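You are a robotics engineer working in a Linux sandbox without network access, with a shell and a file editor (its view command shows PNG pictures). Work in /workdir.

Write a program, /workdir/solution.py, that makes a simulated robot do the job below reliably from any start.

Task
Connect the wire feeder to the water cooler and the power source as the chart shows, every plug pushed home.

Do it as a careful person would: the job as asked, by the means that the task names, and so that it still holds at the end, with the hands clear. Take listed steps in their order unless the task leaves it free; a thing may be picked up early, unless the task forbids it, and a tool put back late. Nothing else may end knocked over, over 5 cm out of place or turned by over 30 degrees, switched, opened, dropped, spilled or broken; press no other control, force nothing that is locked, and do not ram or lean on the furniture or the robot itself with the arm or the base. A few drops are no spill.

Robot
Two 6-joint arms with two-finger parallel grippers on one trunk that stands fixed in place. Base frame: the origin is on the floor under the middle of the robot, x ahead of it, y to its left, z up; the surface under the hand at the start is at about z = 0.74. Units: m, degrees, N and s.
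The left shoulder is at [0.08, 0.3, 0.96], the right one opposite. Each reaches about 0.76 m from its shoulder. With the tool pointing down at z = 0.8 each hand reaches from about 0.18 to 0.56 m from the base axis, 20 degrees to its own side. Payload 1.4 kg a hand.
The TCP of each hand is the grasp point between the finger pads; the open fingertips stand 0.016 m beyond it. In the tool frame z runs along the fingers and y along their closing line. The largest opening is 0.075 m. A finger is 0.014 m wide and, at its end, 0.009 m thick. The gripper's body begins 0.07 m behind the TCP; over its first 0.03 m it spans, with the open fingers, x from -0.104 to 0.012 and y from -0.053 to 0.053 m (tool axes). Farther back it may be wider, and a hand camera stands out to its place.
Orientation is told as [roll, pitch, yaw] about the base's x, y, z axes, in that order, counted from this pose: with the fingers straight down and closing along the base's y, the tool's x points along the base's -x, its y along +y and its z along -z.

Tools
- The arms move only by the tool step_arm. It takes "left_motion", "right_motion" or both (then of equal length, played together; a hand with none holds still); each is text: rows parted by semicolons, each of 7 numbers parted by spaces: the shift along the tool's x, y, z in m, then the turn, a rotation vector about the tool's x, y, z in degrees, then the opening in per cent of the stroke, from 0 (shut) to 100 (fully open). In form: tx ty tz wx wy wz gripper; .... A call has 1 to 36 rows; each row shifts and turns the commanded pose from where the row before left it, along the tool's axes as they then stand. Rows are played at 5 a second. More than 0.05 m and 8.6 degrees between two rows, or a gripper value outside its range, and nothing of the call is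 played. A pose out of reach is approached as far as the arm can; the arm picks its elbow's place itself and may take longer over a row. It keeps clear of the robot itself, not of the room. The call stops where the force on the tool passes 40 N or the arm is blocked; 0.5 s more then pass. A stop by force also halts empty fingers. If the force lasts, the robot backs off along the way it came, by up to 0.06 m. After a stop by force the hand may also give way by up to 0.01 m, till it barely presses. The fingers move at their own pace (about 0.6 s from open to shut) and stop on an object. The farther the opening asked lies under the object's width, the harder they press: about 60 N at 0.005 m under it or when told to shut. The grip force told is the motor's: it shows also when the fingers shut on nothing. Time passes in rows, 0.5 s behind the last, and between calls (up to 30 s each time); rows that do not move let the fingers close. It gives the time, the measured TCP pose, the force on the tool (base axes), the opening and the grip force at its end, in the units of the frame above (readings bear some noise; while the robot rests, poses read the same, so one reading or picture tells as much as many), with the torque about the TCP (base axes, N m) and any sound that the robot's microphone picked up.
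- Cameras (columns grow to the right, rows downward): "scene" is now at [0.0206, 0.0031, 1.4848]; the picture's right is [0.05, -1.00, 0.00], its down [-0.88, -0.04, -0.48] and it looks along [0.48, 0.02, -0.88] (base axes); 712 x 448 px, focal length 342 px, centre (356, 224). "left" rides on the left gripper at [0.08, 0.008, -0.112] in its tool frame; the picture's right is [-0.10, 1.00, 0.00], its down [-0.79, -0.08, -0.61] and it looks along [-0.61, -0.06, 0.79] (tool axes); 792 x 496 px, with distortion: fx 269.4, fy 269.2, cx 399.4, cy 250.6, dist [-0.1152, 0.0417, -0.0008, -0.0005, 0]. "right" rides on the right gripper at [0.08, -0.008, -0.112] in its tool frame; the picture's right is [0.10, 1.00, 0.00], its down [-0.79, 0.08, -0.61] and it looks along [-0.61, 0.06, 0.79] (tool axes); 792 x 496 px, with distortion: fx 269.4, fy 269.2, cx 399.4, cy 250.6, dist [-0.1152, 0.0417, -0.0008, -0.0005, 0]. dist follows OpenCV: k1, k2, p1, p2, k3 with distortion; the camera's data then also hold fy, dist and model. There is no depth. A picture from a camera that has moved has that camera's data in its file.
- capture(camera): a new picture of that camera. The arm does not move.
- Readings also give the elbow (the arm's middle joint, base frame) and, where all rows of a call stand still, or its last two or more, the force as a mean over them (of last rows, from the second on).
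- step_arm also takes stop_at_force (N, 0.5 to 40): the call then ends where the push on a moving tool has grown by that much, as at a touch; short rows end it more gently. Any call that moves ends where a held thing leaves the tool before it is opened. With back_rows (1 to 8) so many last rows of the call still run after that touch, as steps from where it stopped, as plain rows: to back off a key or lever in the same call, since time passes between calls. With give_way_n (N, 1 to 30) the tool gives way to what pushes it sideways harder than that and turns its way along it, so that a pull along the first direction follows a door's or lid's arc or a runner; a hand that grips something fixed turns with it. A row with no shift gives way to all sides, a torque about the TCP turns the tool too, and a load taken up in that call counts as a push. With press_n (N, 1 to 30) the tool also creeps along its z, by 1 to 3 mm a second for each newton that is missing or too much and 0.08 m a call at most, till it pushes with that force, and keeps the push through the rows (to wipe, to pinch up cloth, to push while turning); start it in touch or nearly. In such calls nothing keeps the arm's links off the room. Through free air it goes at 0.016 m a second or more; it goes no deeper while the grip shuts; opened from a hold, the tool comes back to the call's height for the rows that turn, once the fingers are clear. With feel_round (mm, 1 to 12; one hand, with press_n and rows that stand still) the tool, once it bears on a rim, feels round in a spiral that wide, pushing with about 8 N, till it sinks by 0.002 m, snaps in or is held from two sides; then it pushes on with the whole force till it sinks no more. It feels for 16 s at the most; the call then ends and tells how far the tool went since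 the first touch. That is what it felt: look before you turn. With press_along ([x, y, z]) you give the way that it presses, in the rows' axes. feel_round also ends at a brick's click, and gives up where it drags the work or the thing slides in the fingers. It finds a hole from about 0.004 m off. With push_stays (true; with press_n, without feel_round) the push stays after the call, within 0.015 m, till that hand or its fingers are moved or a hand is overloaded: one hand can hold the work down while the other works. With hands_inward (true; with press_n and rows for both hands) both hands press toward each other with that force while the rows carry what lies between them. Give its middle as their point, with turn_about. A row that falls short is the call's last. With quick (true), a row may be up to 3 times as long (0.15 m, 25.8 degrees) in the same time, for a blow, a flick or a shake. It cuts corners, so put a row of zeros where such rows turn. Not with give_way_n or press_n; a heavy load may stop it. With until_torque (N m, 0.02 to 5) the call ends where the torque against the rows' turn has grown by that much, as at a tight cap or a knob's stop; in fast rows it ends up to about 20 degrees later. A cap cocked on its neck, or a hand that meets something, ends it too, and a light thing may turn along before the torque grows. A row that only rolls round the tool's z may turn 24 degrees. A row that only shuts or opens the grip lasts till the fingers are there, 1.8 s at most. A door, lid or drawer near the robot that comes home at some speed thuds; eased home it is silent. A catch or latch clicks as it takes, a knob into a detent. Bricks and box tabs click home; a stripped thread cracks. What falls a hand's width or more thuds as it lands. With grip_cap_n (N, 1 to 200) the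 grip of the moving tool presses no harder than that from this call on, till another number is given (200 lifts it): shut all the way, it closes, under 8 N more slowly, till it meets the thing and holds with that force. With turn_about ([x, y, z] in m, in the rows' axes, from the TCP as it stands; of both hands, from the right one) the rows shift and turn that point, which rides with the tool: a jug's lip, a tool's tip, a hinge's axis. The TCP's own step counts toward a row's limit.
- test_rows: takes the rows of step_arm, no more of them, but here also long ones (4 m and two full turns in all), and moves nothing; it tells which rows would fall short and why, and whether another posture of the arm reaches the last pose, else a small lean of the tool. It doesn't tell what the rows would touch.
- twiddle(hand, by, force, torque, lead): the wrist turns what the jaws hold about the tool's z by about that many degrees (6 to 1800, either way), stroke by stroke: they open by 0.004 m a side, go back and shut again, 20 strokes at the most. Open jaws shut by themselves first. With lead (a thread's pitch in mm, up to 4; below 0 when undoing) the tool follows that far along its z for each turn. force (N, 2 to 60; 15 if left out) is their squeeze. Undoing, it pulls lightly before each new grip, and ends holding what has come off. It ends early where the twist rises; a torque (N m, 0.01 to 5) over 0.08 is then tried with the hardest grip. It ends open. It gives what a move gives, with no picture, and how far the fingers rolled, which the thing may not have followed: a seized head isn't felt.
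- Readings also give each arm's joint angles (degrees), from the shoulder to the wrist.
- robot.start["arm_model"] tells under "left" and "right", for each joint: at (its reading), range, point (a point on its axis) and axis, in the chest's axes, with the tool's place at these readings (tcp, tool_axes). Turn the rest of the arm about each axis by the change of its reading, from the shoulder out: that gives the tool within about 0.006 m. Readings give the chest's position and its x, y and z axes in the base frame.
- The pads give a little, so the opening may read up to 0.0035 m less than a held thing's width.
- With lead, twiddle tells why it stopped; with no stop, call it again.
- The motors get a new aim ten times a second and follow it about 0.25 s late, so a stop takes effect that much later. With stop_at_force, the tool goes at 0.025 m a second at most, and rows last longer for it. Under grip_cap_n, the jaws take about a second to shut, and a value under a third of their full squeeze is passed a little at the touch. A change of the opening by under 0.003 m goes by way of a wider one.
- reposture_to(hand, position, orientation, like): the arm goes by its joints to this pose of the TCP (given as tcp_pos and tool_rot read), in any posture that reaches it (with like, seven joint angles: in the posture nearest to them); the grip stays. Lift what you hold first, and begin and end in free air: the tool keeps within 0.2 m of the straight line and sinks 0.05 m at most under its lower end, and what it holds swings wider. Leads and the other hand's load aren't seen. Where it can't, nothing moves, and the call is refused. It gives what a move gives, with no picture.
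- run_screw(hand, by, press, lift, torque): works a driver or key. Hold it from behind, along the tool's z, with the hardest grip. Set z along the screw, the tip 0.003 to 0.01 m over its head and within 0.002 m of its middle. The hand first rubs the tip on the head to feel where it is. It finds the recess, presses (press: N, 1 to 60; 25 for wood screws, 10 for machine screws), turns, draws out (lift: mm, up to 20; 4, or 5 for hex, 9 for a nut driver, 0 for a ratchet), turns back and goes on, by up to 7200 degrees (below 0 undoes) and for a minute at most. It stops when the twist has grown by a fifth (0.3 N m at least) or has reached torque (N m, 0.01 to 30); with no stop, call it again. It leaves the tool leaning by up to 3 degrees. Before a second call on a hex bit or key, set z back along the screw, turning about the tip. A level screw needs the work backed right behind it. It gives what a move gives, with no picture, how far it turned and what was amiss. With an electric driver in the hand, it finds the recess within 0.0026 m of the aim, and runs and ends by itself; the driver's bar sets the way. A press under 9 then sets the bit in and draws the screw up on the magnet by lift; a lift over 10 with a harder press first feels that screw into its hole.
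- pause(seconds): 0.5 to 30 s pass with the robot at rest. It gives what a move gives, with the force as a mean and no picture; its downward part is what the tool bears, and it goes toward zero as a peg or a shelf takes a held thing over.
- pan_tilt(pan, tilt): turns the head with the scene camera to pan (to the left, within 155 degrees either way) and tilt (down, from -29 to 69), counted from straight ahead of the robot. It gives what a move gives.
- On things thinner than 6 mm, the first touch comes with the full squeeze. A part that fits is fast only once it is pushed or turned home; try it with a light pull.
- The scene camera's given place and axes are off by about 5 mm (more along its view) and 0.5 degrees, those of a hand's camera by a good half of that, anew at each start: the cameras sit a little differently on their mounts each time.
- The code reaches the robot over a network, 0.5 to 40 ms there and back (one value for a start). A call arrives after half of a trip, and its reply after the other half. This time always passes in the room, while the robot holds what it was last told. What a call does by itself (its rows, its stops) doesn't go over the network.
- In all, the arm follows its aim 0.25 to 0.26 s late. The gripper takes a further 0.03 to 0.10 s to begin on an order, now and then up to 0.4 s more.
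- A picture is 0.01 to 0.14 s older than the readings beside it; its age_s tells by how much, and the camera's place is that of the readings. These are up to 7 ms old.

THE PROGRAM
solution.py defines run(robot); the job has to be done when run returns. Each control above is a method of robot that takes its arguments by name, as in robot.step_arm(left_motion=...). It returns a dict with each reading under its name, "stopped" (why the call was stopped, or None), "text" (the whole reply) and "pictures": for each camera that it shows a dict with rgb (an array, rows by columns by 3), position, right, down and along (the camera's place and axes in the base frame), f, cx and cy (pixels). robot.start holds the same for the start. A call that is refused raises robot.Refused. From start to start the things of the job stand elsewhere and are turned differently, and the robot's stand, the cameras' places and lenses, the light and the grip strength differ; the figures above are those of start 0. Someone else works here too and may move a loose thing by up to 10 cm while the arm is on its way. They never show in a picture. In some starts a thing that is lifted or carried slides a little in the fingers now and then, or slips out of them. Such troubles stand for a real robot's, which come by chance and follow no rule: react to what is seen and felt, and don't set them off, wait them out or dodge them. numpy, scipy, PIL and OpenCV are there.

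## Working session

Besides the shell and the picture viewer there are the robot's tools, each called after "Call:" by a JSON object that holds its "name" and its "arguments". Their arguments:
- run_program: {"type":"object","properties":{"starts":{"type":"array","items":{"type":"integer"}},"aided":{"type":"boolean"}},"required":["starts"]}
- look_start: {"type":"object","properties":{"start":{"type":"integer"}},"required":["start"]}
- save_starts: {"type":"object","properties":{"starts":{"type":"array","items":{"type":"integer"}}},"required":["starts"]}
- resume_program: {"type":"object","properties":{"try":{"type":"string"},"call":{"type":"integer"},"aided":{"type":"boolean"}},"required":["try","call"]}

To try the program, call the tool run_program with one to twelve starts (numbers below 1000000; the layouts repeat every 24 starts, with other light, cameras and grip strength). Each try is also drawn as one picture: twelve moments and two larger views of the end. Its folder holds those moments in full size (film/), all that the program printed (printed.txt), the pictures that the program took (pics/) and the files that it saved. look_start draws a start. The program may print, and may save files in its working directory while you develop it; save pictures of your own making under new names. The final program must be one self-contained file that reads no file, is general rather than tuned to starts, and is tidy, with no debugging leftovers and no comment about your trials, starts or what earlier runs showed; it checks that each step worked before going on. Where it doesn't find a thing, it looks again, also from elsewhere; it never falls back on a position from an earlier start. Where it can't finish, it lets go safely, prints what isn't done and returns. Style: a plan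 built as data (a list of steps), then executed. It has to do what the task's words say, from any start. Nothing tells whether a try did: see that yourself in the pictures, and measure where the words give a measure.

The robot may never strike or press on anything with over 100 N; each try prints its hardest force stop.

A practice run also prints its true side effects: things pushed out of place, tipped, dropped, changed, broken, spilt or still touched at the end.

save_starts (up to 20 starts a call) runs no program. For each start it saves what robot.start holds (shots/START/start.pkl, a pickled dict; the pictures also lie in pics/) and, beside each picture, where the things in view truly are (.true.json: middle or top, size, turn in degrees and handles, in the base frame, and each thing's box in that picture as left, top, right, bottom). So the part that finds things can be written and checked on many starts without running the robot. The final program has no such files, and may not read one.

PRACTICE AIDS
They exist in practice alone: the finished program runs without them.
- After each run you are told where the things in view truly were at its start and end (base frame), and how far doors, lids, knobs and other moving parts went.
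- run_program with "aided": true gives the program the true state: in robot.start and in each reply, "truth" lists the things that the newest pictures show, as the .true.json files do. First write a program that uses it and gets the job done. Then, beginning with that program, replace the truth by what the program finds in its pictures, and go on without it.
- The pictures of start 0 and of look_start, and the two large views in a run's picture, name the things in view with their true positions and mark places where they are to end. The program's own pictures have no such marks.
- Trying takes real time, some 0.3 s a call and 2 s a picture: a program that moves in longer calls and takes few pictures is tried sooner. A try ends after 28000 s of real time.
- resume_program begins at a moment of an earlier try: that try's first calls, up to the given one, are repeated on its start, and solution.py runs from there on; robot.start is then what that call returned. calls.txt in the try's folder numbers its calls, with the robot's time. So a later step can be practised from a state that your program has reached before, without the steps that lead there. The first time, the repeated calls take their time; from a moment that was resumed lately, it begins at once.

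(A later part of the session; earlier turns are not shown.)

```bash
cd /workdir; for s in 3 27 10 34 5 29 11 35; do echo "#### $s"; grep "@ \|== \|hold \|!!\|heard\|carry\|stopped\|nohold" runs/026_start$s/log.txt | sed -E 's/^\[([0-9]+) [0-9]+s\]/\1/; s/ match.*//' | cut -c1-170; done
```

```text
#### 3
9 == black
10 @ before blue 17/+31 5/-17 | red 7/+23 24/-23 | gree 19/+48 10/-1 | grey 19/+26 15/-24 | blac 26/+13 26/-39
11 hold L~f 23/+15@88 s34 flip l0 r0 m2
17 carry L 16/+52@99 h7 dip-20
19 @ at blue 17/+31 4/-17 | red 2/+31 29/-10 | gree 9/-0 | grey 20/+26 16/-24 | blac 21/+50 h7 t108
19 carry L 16/+50@95 h46 r-90
21 @ at blue 15/+32 4/-17 | red 2/+31 29/-10 | gree 19/+48 9/-0 | grey 16/+26 16/-24 | blac 21/+48 h46 t91 18/+28 h4 t3
21 carry L 14/+30@95 h46 r-45
23 @ at blue 16/+32 5/-17 | red 2/+31 29/-10 | gree 19/+48 9/-0 | grey 16/+26 16/-24 | blac 18/+29 h46 t92 19/+9 h4 t5
23 carry L 16/+52@99 h7 dip-20
25 @ at blue 16/+32 5/-17 | red 2/+31 28/-11 | gree 19/+48 9/-0 | grey 16/+26 16/-24 | blac 18/+50 h7 t107 25/-0
25 carry L 12/+49@99 h8
32 @ after blue 16/+32 5/-17 | red 2/+31 28/-11 | gree 19/+48 9/-0 | grey 16/+26 16/-24 | blac 14/+47 25/-3
32 == blue
33 @ before blue 16/+32 5/-17 | red 2/+31 28/-11 | gree 19/+48 9/-0 | grey 16/+26 16/-24 | blac 14/+47 25/-3
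34 hold L~c 12/+31@110 s44 l0 r0 m-3
38    | stopped in row 7 (left hand): the force on the tool changed by as much as was asked; the commanded pose now lies on the 
39 !! Setback: the fingers did not close on it alone
43 hold L~c 11/+27@113 s80 flip l20 r0 m-19
47    | stopped in row 5 (left hand): the force on the tool changed by as much as was asked; the commanded pose now lies on the 
48 !! Setback: the fingers did not close on it alone
52 hold L~c 12/+27@98 s80 flip l0 r0 m-22
56    | stopped in row 8 (left hand): the force on the tool changed by as much as was asked; the commanded pose now lies on the 
57 !! Setback: the fingers did not close on it alone
#### 27
9 == black
10 @ before blue 17/+31 5/-17 | red 7/+23 24/-23 | gree 19/+48 9/-1 | grey 19/+26 15/-24 | blac 26/+14 26/-39
11 hold L~f 23/+15@88 s34 flip l0 r0 m2
17 carry L 14/+45@93 h52 dip-15 r-90
20 @ at blue 17/+31 5/-17 | red 7/+23 24/-23 | gree 19/+48 10/-1 | grey 19/+26 16/-24 | blac 17/+44 h51 t104 16/+24 h7 t6
20 carry L 13/+30@93 h46 r-45
22 @ at blue 17/+31 5/-17 | red 7/+23 24/-23 | gree 19/+48 10/-1 | grey 19/+26 16/-24 | blac 17/+29 h46 t92 16/+9 h4 t4
22 carry L 14/+52@99 h7 dip-20
24 @ at blue 18/+31 5/-17 | red 8/+23 25/-23 | gree 19/+48 10/-1 | grey 19/+26 16/-24 | blac 16/+50 h6 t107 13/-2
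24 carry L 12/+49@99 h8
31 @ after blue 18/+31 5/-17 | red 8/+23 25/-23 | gree 19/+48 10/-1 | grey 19/+26 16/-24 | blac 15/+47 14/-5
31 == blue
32 @ before blue 18/+31 5/-17 | red 8/+23 25/-23 | gree 19/+48 10/-1 | grey 19/+26 16/-24 | blac 15/+47 14/-5
33 hold L~c 15/+31@110 s28 flip l0 r0 m-15
37    | stopped in row 8 (left hand): the force on the tool changed by as much as was asked; the commanded pose now lies on the 
39 carry L 14/+47@88 h51 dip-15 r-90
42 @ at blue 17/+47 h51 t106 21/+32 h7 t5 | red 8/+23 24/-23 | gree 18/+54 7/+6 | grey 20/+26 16/-24 | blac 15/+53 5/+2
42 carry L 15/+33@88 h46 r-45
44 @ at blue 18/+32 h45 t92 19/+12 h5 t8 | red 8/+23 24/-23 | gree 18/+54 7/+6 | grey 20/+26 16/-24 | blac 15/+53 5/+2
44 carry L 14/+52@99 h7 dip-20
46 @ at blue 17/+51 h6 t108 19/+2 | red 8/+23 24/-23 | gree 18/+54 7/+6 | grey 20/+26 16/-24 | blac 15/+53 5/+2
46 carry L 17/+40@79 h7
49    | stopped in row 8 (left hand): the force on the tool changed by as much as was asked; the commanded pose now lies on the 
53 @ after blue 21/+39 23/-10 | red 8/+23 24/-24 | gree 18/+54 7/+6 | grey 20/+26 16/-24 | blac 15/+53 5/+2
#### 10
9 == black
10 @ before blue 3/+6 13/-42 | red 15/+31 27/-16 | gree 12/+15 5/-34 | grey 20/+23 15/-27 | blac 25/+14 25/-38
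11 hold L~f 23/+14@89 s34 flip l0 r0 m2
17 carry L 18/+52@90 h7 dip-20
19 @ at blue 3/+6 13/-42 | red 26/+54 24/+6 | gree 12/+15 5/-34 | grey 19/+23 14/-27 | blac 20/+52 h7 t113 22/+1
19 carry L 18/+50@97 h46 r-45
21 @ at blue 3/+6 13/-42 | red 21/+57 15/+8 | gree 12/+15 5/-34 | grey 20/+24 15/-26 | blac 21/+49 h45 t94 22/+26 h4 t10
21 carry L 16/+30@97 h46 r-60
23 @ at blue 3/+6 13/-42 | red 21/+57 15/+8 | gree 12/+15 5/-34 | grey 20/+24 15/-26 | blac 18/+30 h46 t93 18/+11 h4 t6
23 carry L 18/+52@90 h7 dip-20
25 @ at blue 3/+6 13/-42 | red 20/+57 14/+8 | gree 12/+15 5/-34 | grey 19/+24 15/-26 | blac 18/+50 h6 t112 22/-1
25 carry L 17/+48@90 h8
32 @ after blue 3/+6 13/-42 | red 21/+57 15/+8 | gree 12/+15 5/-34 | grey 20/+24 15/-26 | blac 18/+47 21/-5
32 == grey
33 @ before blue 3/+6 13/-42 | red 21/+57 15/+8 | gree 12/+15 5/-34 | grey 20/+24 15/-26 | blac 18/+47 21/-5
40 hold L~f 15/+2@95 s98 flip l0 r0 m-1
45 !! Setback: the fingers did not close on it alone
55 hold L~f 15/-1@100 s134 flip l20 r0 m-3
61 carry L 16/+44@90 h7
63 @ at blue 3/+6 13/-42 | red 26/+59 16/+11 | gree 12/+15 5/-34 | grey 33/+59 15/+19 | blac 22/+58 24/+6
63 carry L 16/+43@101 h44 dip-15 r-45
64    | heard: thud, thud
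65 @ at blue 3/+6 13/-42 | red 25/+59 16/+11 | gree 12/+15 5/-34 | grey 19/+54 h24 t12 14/+31 h23 t13 | blac 56/+40 h-72 t78 27/-2 h-71 t67
65 carry L 13/+27@101 h41 r-30
67 @ at blue 3/+6 13/-42 | red 25/+59 16/+11 | gree 12/+15 5/-34 | grey 18/+37 h19 t12 11/+16 h21 t13 | blac 56/+40 h-72 t78 27/-2 h-71 t67
67 carry L 16/+44@90 h7
69 @ at blue 3/+6 13/-42 | red 25/+59 16/+11 | gree 12/+15 5/-34 | grey 22/+61 h-5 t13 13/+20 | blac 56/+40 h-72 t78 27/-2 h-71 t67
69 carry L 11/+44@90 h7
76 @ after blue 3/+6 13/-42 | red 25/+59 16/+11 | gree 12/+14 5/-36 | grey 25/+61 h-4 t38 13/+20 | blac 56/+40 h-72 t78 27/-2 h-71 t67
76 == green
77 @ before blue 3/+6 13/-42 | red 25/+59 16/+11 | gree 12/+14 5/-36 | grey 25/+61 h-4 t38 13/+20 | blac 56/+40 h-72 t78 27/-2 h-71 t67
78 hold L~f 10/+13@96 s28 flip l0 r15 m-1
84 carry L 16/+52@90 h7 dip-20
86 @ at blue 9/+23 15/-25 | red 25/+59 16/+11 | gree 18/+53 h7 t110 12/+4 | grey 25/+61 h-5 t41 13/+21 | blac 56/+40 h-72 t78 27/-2 h-71 t67
86 carry L 16/+47@89 h51 dip-15 r-90
88 @ at blue 7/+36 14/-13 | red 25/+59 16/+11 | gree 18/+47 h51 t105 20/+33 h7 t3 | grey 23/+61 h-8 t25 12/+23 | blac 56/+40 h-72 t78 27/-2 h-71 t67
88 carry L 17/+32@89 h46 r-45
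90 @ at blue 7/+36 14/-13 | red 25/+59 16/+11 | gree 18/+33 h46 t91 19/+15 h5 t4 | grey 23/+61 h-8 t25 12/+23 | blac 56/+40 h-72 t78 27/-2 h-71 t67
90 carry L 16/+52@90 h7 dip-20
92 @ at blue 7/+36 14/-13 | red 25/+59 16/+11 | gree 17/+52 h7 t109 16/+3 | grey 23/+61 h-8 t25 12/+23 | blac 56/+40 h-72 t78 27/-2 h-71 t67
92 carry L 13/+48@90 h7
99 @ after blue 7/+36 14/-13 | red 25/+59 15/+10 | gree 14/+48 23/-1 | grey 15/+61 h-22 t5 13/+33 | blac 56/+40 h-72 t78 27/-2 h-71 t67
#### 34
9 == black
10 @ before blue 3/+6 13/-43 | red 15/+31 27/-17 | gree 12/+15 5/-35 | grey 20/+23 15/-27 | blac 25/+13 25/-39
11 hold L~f 23/+14@89 s34 flip l0 r0 m2
17 carry L 16/+45@93 h52 dip-15 r-60
19 @ at blue 3/+6 13/-43 | red 10/+31 21/-17 | gree 12/+15 5/-35 | grey 20/+23 15/-27 | blac 19/+44 h50 t107 18/+29 h5 t2
19 carry L 15/+30@93 h46 r-45
21 @ at blue 3/+6 13/-43 | red 10/+31 21/-17 | gree 12/+15 5/-35 | grey 21/+23 15/-27 | blac 17/+30 h47 t91 15/+11 h5 t4
21 carry L 16/+52@90 h7 dip-20
23 @ at blue 3/+6 13/-43 | red 11/+31 21/-17 | gree 12/+15 5/-35 | grey 21/+23 15/-27 | blac 16/+50 h7 t108 13/-1
23 carry L 17/+48@90 h8
30 @ after blue 3/+6 13/-43 | red 10/+31 21/-17 | gree 12/+15 5/-35 | grey 21/+23 15/-27 | blac 20/+46 13/-6
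30 == grey
31 @ before blue 3/+6 13/-43 | red 10/+31 21/-17 | gree 12/+15 5/-35 | grey 21/+23 15/-27 | blac 20/+46 13/-6
32 hold L~f 19/+24@93 s28 flip l0 r0 m3
38 carry L 16/+47@90 h51 dip-15 r-60
40 @ at blue 3/+6 13/-43 | red 8/+30 26/-16 | gree 12/+15 5/-35 | grey 18/+46 h51 t105 17/+32 h6 t4 | blac 20/+46 13/-6
40 carry L 16/+32@90 h46 r-45
42 @ at blue 3/+6 13/-43 | red 8/+30 26/-16 | gree 12/+15 5/-35 | grey 18/+31 h46 t90 19/+20 h3 t4 | blac 20/+46 13/-6
42 carry L 16/+52@90 h7 dip-20
44 @ at blue 3/+6 13/-43 | red 8/+30 26/-16 | gree 12/+15 5/-35 | grey 17/+51 h7 t111 21/+2 | blac 20/+46 13/-6
44 carry L 11/+48@90 h8
51 @ after blue 3/+6 13/-43 | red 8/+30 26/-16 | gree 12/+15 5/-35 | grey 13/+47 23/-2 | blac 20/+46 13/-6
51 == green
52 @ before blue 3/+6 13/-43 | red 8/+30 26/-16 | gree 12/+15 5/-35 | grey 13/+47 23/-2 | blac 20/+46 13/-6
53 hold L~f 10/+15@98 s28 flip l0 r15 m-1
57    | stopped in row 8 (left hand): the force on the tool changed by as much as was asked; the commanded pose now lies on the 
58 !! Setback: the fingers did not close on it alone
62 hold L~f 8/+10@99 s80 flip l0 r15 m-4
68 carry L 17/+47@104 h48 dip-15 r-45
70 @ at blue 2/+25 20/-21 | red 8/+30 26/-16 | gree 21/+51 h50 t110 13/+32 h9 t11 | grey 13/+47 23/-3 | blac 20/+46 13/-5
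70 carry L 13/+32@104 h44 r-45
72 @ at blue 2/+25 20/-21 | red 8/+30 26/-16 | gree 17/+37 h44 t95 12/+19 h5 t4 | grey 13/+47 23/-3 | blac 20/+46 13/-5
72 carry L 18/+50@90 h7 dip-20
74 @ at blue 1/+24 24/-20 | red 8/+30 26/-16 | gree 19/+55 h10 t116 10/+7 | grey 23/-3 | blac 20/+46 13/-6
74 carry L 5/+49@90 h7
81 @ after blue 1/+24 25/-20 | red 8/+30 26/-16 | gree 7/+53 13/+4 | grey 13/+47 23/-3 | blac 20/+46 13/-6
#### 5
9 == green
10 @ before blue 8/+35 5/-15 | red 18/+33 16/-17 | gree 2/+18 10/-31 | grey 19/+10 15/-40 | blac 24/+19 23/-33
11 hold L~f 3/+16@77 s44 flip l0 r30 m-11
15    | stopped in row 8 (left hand): the force on the tool changed by as much as was asked; the commanded pose now lies on the 
16 !! Setback: the fingers did not close on it alone
20 hold L~f 4/+9@70 s116 flip l-20 r15 m-10
25 !! Setback: the fingers did not close on it alone
29 hold R~p 11/-30@-97 s28 l-20 r0 m2
35 carry R 19/-50@-90 h7
37 @ at blue 9/+29 10/-20 | red 18/+33 16/-17 | gree 9/-3 18/-51 h7 t91 | grey 19/+10 15/-40 | blac 24/+19 23/-33
37 carry R 18/-45@-100 h51 dip-15 r90
39 @ at blue 13/+1 14/-47 h5 t65 | red 18/+33 16/-17 | gree 15/-36 h6 t3 18/-46 h51 t106 | grey 19/+9 16/-41 | blac 24/+19 23/-33
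39 carry R 16/-30@-100 h46 r60
41 @ at blue 13/+1 13/-48 | red 18/+33 16/-17 | gree 12/-7 h7 t11 15/-30 h47 t91 | grey 19/+9 16/-41 | blac 24/+19 23/-33
41 carry R 19/-50@-90 h7
43 @ at blue 13/+1 13/-48 | red 18/+33 16/-17 | gree 9/-2 18/-50 h7 t90 | grey 19/+9 16/-41 | blac 24/+19 23/-33
43 carry R 21/-46@-90 h7
50 @ after blue 13/+1 13/-48 | red 18/+33 16/-17 | gree 8/+1 20/-48 | grey 19/+9 16/-41 | blac 24/+19 23/-33
#### 29
9 == green
10 @ before blue 8/+35 6/-15 | red 18/+33 16/-17 | gree 2/+18 10/-31 | grey 19/+10 16/-40 | blac 24/+19 23/-33
11 hold L~f 3/+16@76 s44 flip l0 r30 m-12
15    | stopped in row 8 (left hand): the force on the tool changed by as much as was asked; the commanded pose now lies on the 
17 carry L 18/+47@95 h51 dip-15 r-60
19 @ at blue 13/+38 12/-12 | red 18/+33 16/-17 | gree 18/+49 h50 t104 17/+30 h8 t7 | grey 19/+10 16/-40 | blac 24/+19 23/-33
19 carry L 17/+32@95 h46 r-45
21 @ at blue 13/+38 12/-12 | red 18/+33 16/-17 | gree 16/+34 h45 t90 15/+11 h6 t12 | grey 19/+10 16/-40 | blac 24/+19 23/-33
21 carry L 18/+52@90 h7 dip-20
23 @ at blue 13/+38 12/-12 | red 18/+33 16/-17 | gree 17/+54 h6 t109 13/+5 | grey 19/+10 16/-40 | blac 24/+19 23/-33
23 carry L 21/+47@90 h7
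26    | stopped in row 8 (left hand): the force on the tool changed by as much as was asked; the commanded pose now lies on the 
30 @ after blue 13/+38 12/-12 | red 18/+33 16/-17 | gree 22/+48 14/-1 | grey 19/+10 16/-40 | blac 24/+19 23/-33
#### 11
9 == green
10 @ before blue -0/+44 5/-5 | red 16/+27 6/-22 | gree 4/+19 10/-30 | grey 19/+15 20/-35 | blac 27/+16 25/-36
11 hold L~f 3/+19@85 s28 flip l0 r30 m-9
15    | stopped in row 8 (left hand): the force on the tool changed by as much as was asked; the commanded pose now lies on the 
17 carry L 18/+54@88 h7 dip-20
19 @ at blue -0/+44 5/-5 | red 20/+43 8/-5 | gree 20/+54 h6 t109 12/+6 | grey 19/+15 20/-35 | blac 27/+16 25/-36
19 carry L 18/+50@102 h51 dip-15 r-45
21 @ at blue -0/+44 5/-5 | red 23/+55 11/+7 | gree 20/+49 h50 t106 14/+28 h8 t12 | grey 19/+15 20/-35 | blac 27/+16 25/-36
21 carry L 15/+35@102 h46 r-45
23 @ at blue -0/+44 5/-5 | red 23/+55 11/+7 | gree 16/+35 h45 t90 9/+11 h7 t16 | grey 19/+15 20/-35 | blac 27/+16 25/-36
23 carry L 18/+54@88 h7 dip-20
25 @ at blue -0/+44 5/-6 | red 23/+55 11/+7 | gree 19/+54 h6 t109 8/+7 | grey 19/+15 20/-35 | blac 27/+16 25/-36
25 carry L 17/+48@88 h7
28    | stopped in row 8 (left hand): the force on the tool changed by as much as was asked; the commanded pose now lies on the 
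32 @ after blue -0/+44 4/-6 | red 23/+55 11/+7 | gree 19/+48 6/-0 | grey 19/+15 20/-35 | blac 27/+16 25/-36
#### 35
9 == green
10 @ before blue -0/+44 5/-5 | red 16/+27 7/-21 | gree 4/+20 10/-30 | grey 19/+15 20/-35 | blac 27/+16 25/-36
11 hold L~f 3/+19@85 s28 flip l0 r30 m-14
15    | stopped in row 8 (left hand): the force on the tool changed by as much as was asked; the commanded pose now lies on the 
16 !! Setback: the fingers did not close on it alone
20 hold R~p 11/-29@-101 s28 flip l0 r-15 m-1
26 carry R 19/-50@-95 h46 r75
28 @ at blue -0/+44 5/-5 | red 17/+2 4/-46 | gree 16/-26 h7 t12 18/-50 h46 t90 | grey 19/+15 20/-35 | blac 27/+16 25/-36
28 carry R 17/-30@-95 h46 r45
30 @ at blue -0/+44 5/-5 | red 17/+2 4/-46 | gree 15/-15 h4 t2 17/-30 h46 t92 | grey 19/+15 20/-35 | blac 27/+16 25/-36
30 carry R 19/-50@-102 h7 dip-20
32 @ at blue -0/+44 5/-5 | red 17/+2 4/-46 | gree 12/-1 17/-49 h7 t110 | grey 19/+15 20/-35 | blac 27/+16 25/-36
32 carry R 19/-48@-102 h7
39 @ after blue -0/+44 5/-5 | red 17/+2 4/-46 | gree 10/+2 17/-47 | grey 19/+15 20/-35 | blac 27/+16 25/-36
```

```bash
cd /workdir; grep -h "hold \|aimed\|BLIND\|shut" runs/026_start{5,29,11,35,34,3,27}/log.txt | sed -E 's/^\[([0-9]+) [0-9]+s\]/\1/' | paste - - - | sed -E 's/\t[0-9]+/ /g; s/ +/ /g' | cut -c1-210; echo; grep -h "hold \|aimed\|BLIND\|shut" runs/02[0-4]_start*/log.txt | sed -E 's/^\[([0-9]+) [0-9]+s\]/\1/' | tr '\n' ' ' | sed -E 's/ [0-9]+ hold/\nhold/g' | grep -E "r-?30" | grep -vE "s[0-9]{3}|s[89][0-9]" | sed -E 's/ +/ /g' | cut -c1-210
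```

```text
11 hold L~f 3/+16@77 s44 flip l0 r30 m-11 match 0.79 T(2 -0.2 0.0) tilt 90 aimed [ 0. -0.5] 0.4 shut 0.0 F [-1.3 -0.2 4. ] tool err [ 0.7 -5.3 11.1] [-1.6 0.6 0.3]
20 hold L~f 4/+9@70 s116 flip l-20 r15 m-10 match 0.80 T(1 1.3 0.0) tilt 90 aimed [-0. 0.2] 1.4 shut 0.0 F [-4.7 0.6 7.4] tool err [6.2 5.5 7. ] [0.9 2.6 1. ]
29 hold R~p 11/-30@-97 s28 l-20 r0 m2 match 0.62 T(4 3.3 0.0) tilt 90 aimed [-0.1 2.3] 2.1 shut 0.016 F [ 0.6 -0.2 0.1] tool err [-3. 0.7 0.7] [0.1 0.2 0. ]
11 hold L~f 3/+16@76 s44 flip l0 r30 m-12 match 0.74 T(0 -0.9 0.0) tilt 90 aimed [ 0. -0.] 0.9 shut 0.0145 F [ 0.3 -1.1 0.8] tool err [2.2 3.3 5.5] [-0.3 0.3 0.3]
11 hold L~f 3/+19@85 s28 flip l0 r30 m-9 match 0.75 T(3 -2.1 0.0) tilt 90 aimed [-0.1 -1.7] -3.1 shut 0.0146 F [ 0. -2.4 -0.1] tool err [0.8 2.5 5.5] [-0. -0. 0.2]
11 hold L~f 3/+19@85 s28 flip l0 r30 m-14 match 0.71 T(3 -0.6 0.0) tilt 90 aimed [-0. -0.6] -2.0 shut 0.0 F [-0.4 1.1 2.6] tool err [ 0.4 -2.5 7.9] [-1. 0.2 0.4]
20 hold R~p 11/-29@-101 s28 flip l0 r-15 m-1 match 0.73 T(-1 1.8 0.0) tilt 90 aimed [-0. 2.] 0.7 shut 0.0161 F [-1.6 -0.3 2. ] tool err [ 1.2 -2.1 0.2] [-0.5 0.4 -0.1]
11 hold L~f 23/+14@89 s34 flip l0 r0 m2 match 0.86 T(-2 -0.2 0.0) tilt 90 aimed [ 0. -1.5] 0.7 shut 0.0246 F [-1.1 1.6 1.9] tool err [-1.2 -1.9 -0.5] [-0.1 0.2 0.1]
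32 hold L~f 19/+24@93 s28 flip l0 r0 m3 match 0.52 T(-4 1.9 0.0) tilt 90 aimed [-0.1 2.1] 3.6 shut 0.0225 F [-0.8 0.8 1.7] tool err [1.1 0.1 0.4] [ 0.2 0.5 -0.1]
53 hold L~f 10/+15@98 s28 flip l0 r15 m-1 match 0.84 T(-2 0.4 0.0) tilt 90 aimed [ 0. -0.5] 0.3 shut 0.0004 F [-2.3 1. 3.6] tool err [ 1.6 -1.2 12. ] [-0.6 0.5 0.3]
62 hold L~f 8/+10@99 s80 flip l0 r15 m-4 match 0.85 T(-2 0.1 0.0) tilt 90 aimed [-0. -0.1] -3.0 shut 0.0072 F [ 1. -1.3 0.8] tool err [-0.7 -1.1 0.4] [-0.4 -0.2 -0.1]
11 hold L~f 23/+15@88 s34 flip l0 r0 m2 match 0.85 T(1 0.2 0.0) tilt 90 aimed [-0. -0.5] -0.1 shut 0.0248 F [-0.1 1.3 0.8] tool err [-0.2 -0.4 -0.4] [-0.1 0. 0.4]
34 hold L~c 12/+31@110 s44 l0 r0 m-3 match 0.59 T(-3 4.2 1.0) tilt 91 aimed [0.1 3.2] -2.0 shut 0.0002 F [0.4 1.2 2.9] tool err [-4.5 -3.5 17.8] [ 0.6 0.3 -0.3]
43 hold L~c 11/+27@113 s80 flip l20 r0 m-19 match 0.66 T(-1 2.4 1.0) tilt 92 aimed [0.8 4.4] -9.8 shut 0.0 F [ 0.9 -0.3 0.8] tool err [ 4.6 1.3 23.8] [ 0.3 -0.1 -0.1]
52 hold L~c 12/+27@98 s80 flip l0 r0 m-22 match 0.77 T(1 4.3 1.0) tilt 93 BLIND [0. 0.] 0.0 shut 0.0128 F [-0.9 0.9 2.2] tool err [ 2.2 -1.7 7.4] [-0.3 0.8 -0.1]
11 hold L~f 23/+15@88 s34 flip l0 r0 m2 match 0.68 T(2 -2.0 0.0) tilt 90 aimed [ 0. -1.2] 1.0 shut 0.0248 F [-1. 1.6 0.5] tool err [ 0.8 -0.8 0.6] [0.1 0. 0.2]
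33 hold L~c 15/+31@110 s28 flip l0 r0 m-15 match 0.63 T(-1 -0.2 0.0) tilt 90 aimed [0. 0.8] -1.1 shut 0.0162 F [2.1 0.5 2. ] tool err [ 1.7 -5.2 7.4] [-1.6 1. 0.4]

hold R~f 5/+9@-65 s36 flip l0 r-30 m-5 match 0.45 T(0 -1.3 0.0) tilt 90 391 aimed [-0. -0.] -1.7 394 shut 0.0158 F [-1.6 -1.3 2.4] tool err [1.1 1.4 2.5] [0.7 0.5 0.3]
hold L!c 29/+43@107 s53 l47 r30 m-1 match 0.48 T(-1 -2.1 0.0) tilt 90 776 aimed [0.2 3.9] -2.3 T(-1 -5.0 0.0) tilt 90 779 shut 0.0132 F [-0.4 0.2 1.6] tool err [-1.1 -5. 10.6] [-0.2 -0.2 -0.2]
hold L!c 30/+43@107 s53 l47 r30 m-1 match 0.42 T(-1 -1.4 0.0) tilt 89 785 aimed [0.1 3.9] -1.8 T(-1 -4.5 0.0) tilt 89 788 shut 0.0 F [-1.7 0.6 0.9] tool err [-0.2 -3.7 10.9] [-0.4 -0.6 -0.1]
hold L~f 4/+13@84 s28 flip l0 r30 m-5 match 0.78 T(-0 2.0 0.0) tilt 90 126 aimed [-0. -1.1] -1.5 129 shut 0.0163 F [-0.8 0.6 2.7] tool err [ 2.4 -1.2 0.7] [-0. 0.2 0.5]
hold R~*blue 6/-14@-89 s28 l0 r30 m-5 match 0.29 T(2 0.9 0.0) tilt 90 153 aimed [-0. 0.6] 0.5 156 shut 0.0 F [-0.8 -0.6 0.2] tool err [-3.4 2.9 3.6] [-0.5 0.9 -0. ]
hold L~f 2/+16@71 s44 flip l0 r30 m-14 match 0.85 T(-0 0.9 0.0) tilt 90 228 aimed [ 0. -0.2] 3.5 231 shut 0.0142 F [ 0.2 -0.8 1.1] tool err [1.9 4.2 6.6] [-0.2 0.9 0.1]
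hold R~f 10/+7@-73 s28 flip l0 r-30 m-5 match 0.35 T(-0 -0.0 0.0) tilt 90 372 aimed [-0. 0.6] 2.0 375 shut 0.0156 F [-0.8 -0.9 2.2] tool err [ 0.9 -1.3 2.4] [ 0.5 0.2 -0.2]
```

```bash
cd /workdir; ls; wc -l src/*.py; cat solution.py; cat dev/stub.py; cat dev/build.py
```

```text
dev
old
pics
runs
shots
solution.py
src
start0
   307 src/p1_model.py
   189 src/p2_view.py
   242 src/p3_calib.py
   249 src/p4_leads.py
   263 src/p5_motion.py
   333 src/p6_holds.py
   569 src/p7_job.py
  2152 total
import sys; sys.path.insert(0,'/workdir/dev')
from x5 import run
import sys; sys.path.insert(0,'/workdir/dev')
import harness
def run(robot): harness.run(robot,1,3000)
import glob,sys
src=''.join(open(f).read() for f in sorted(glob.glob('/workdir/src/p*.py'))).rstrip('\n')+'\n'
open('/workdir/dev/sol.py','w').write(src)
if 'final' in sys.argv: open('/workdir/solution.py','w').write(src)
```

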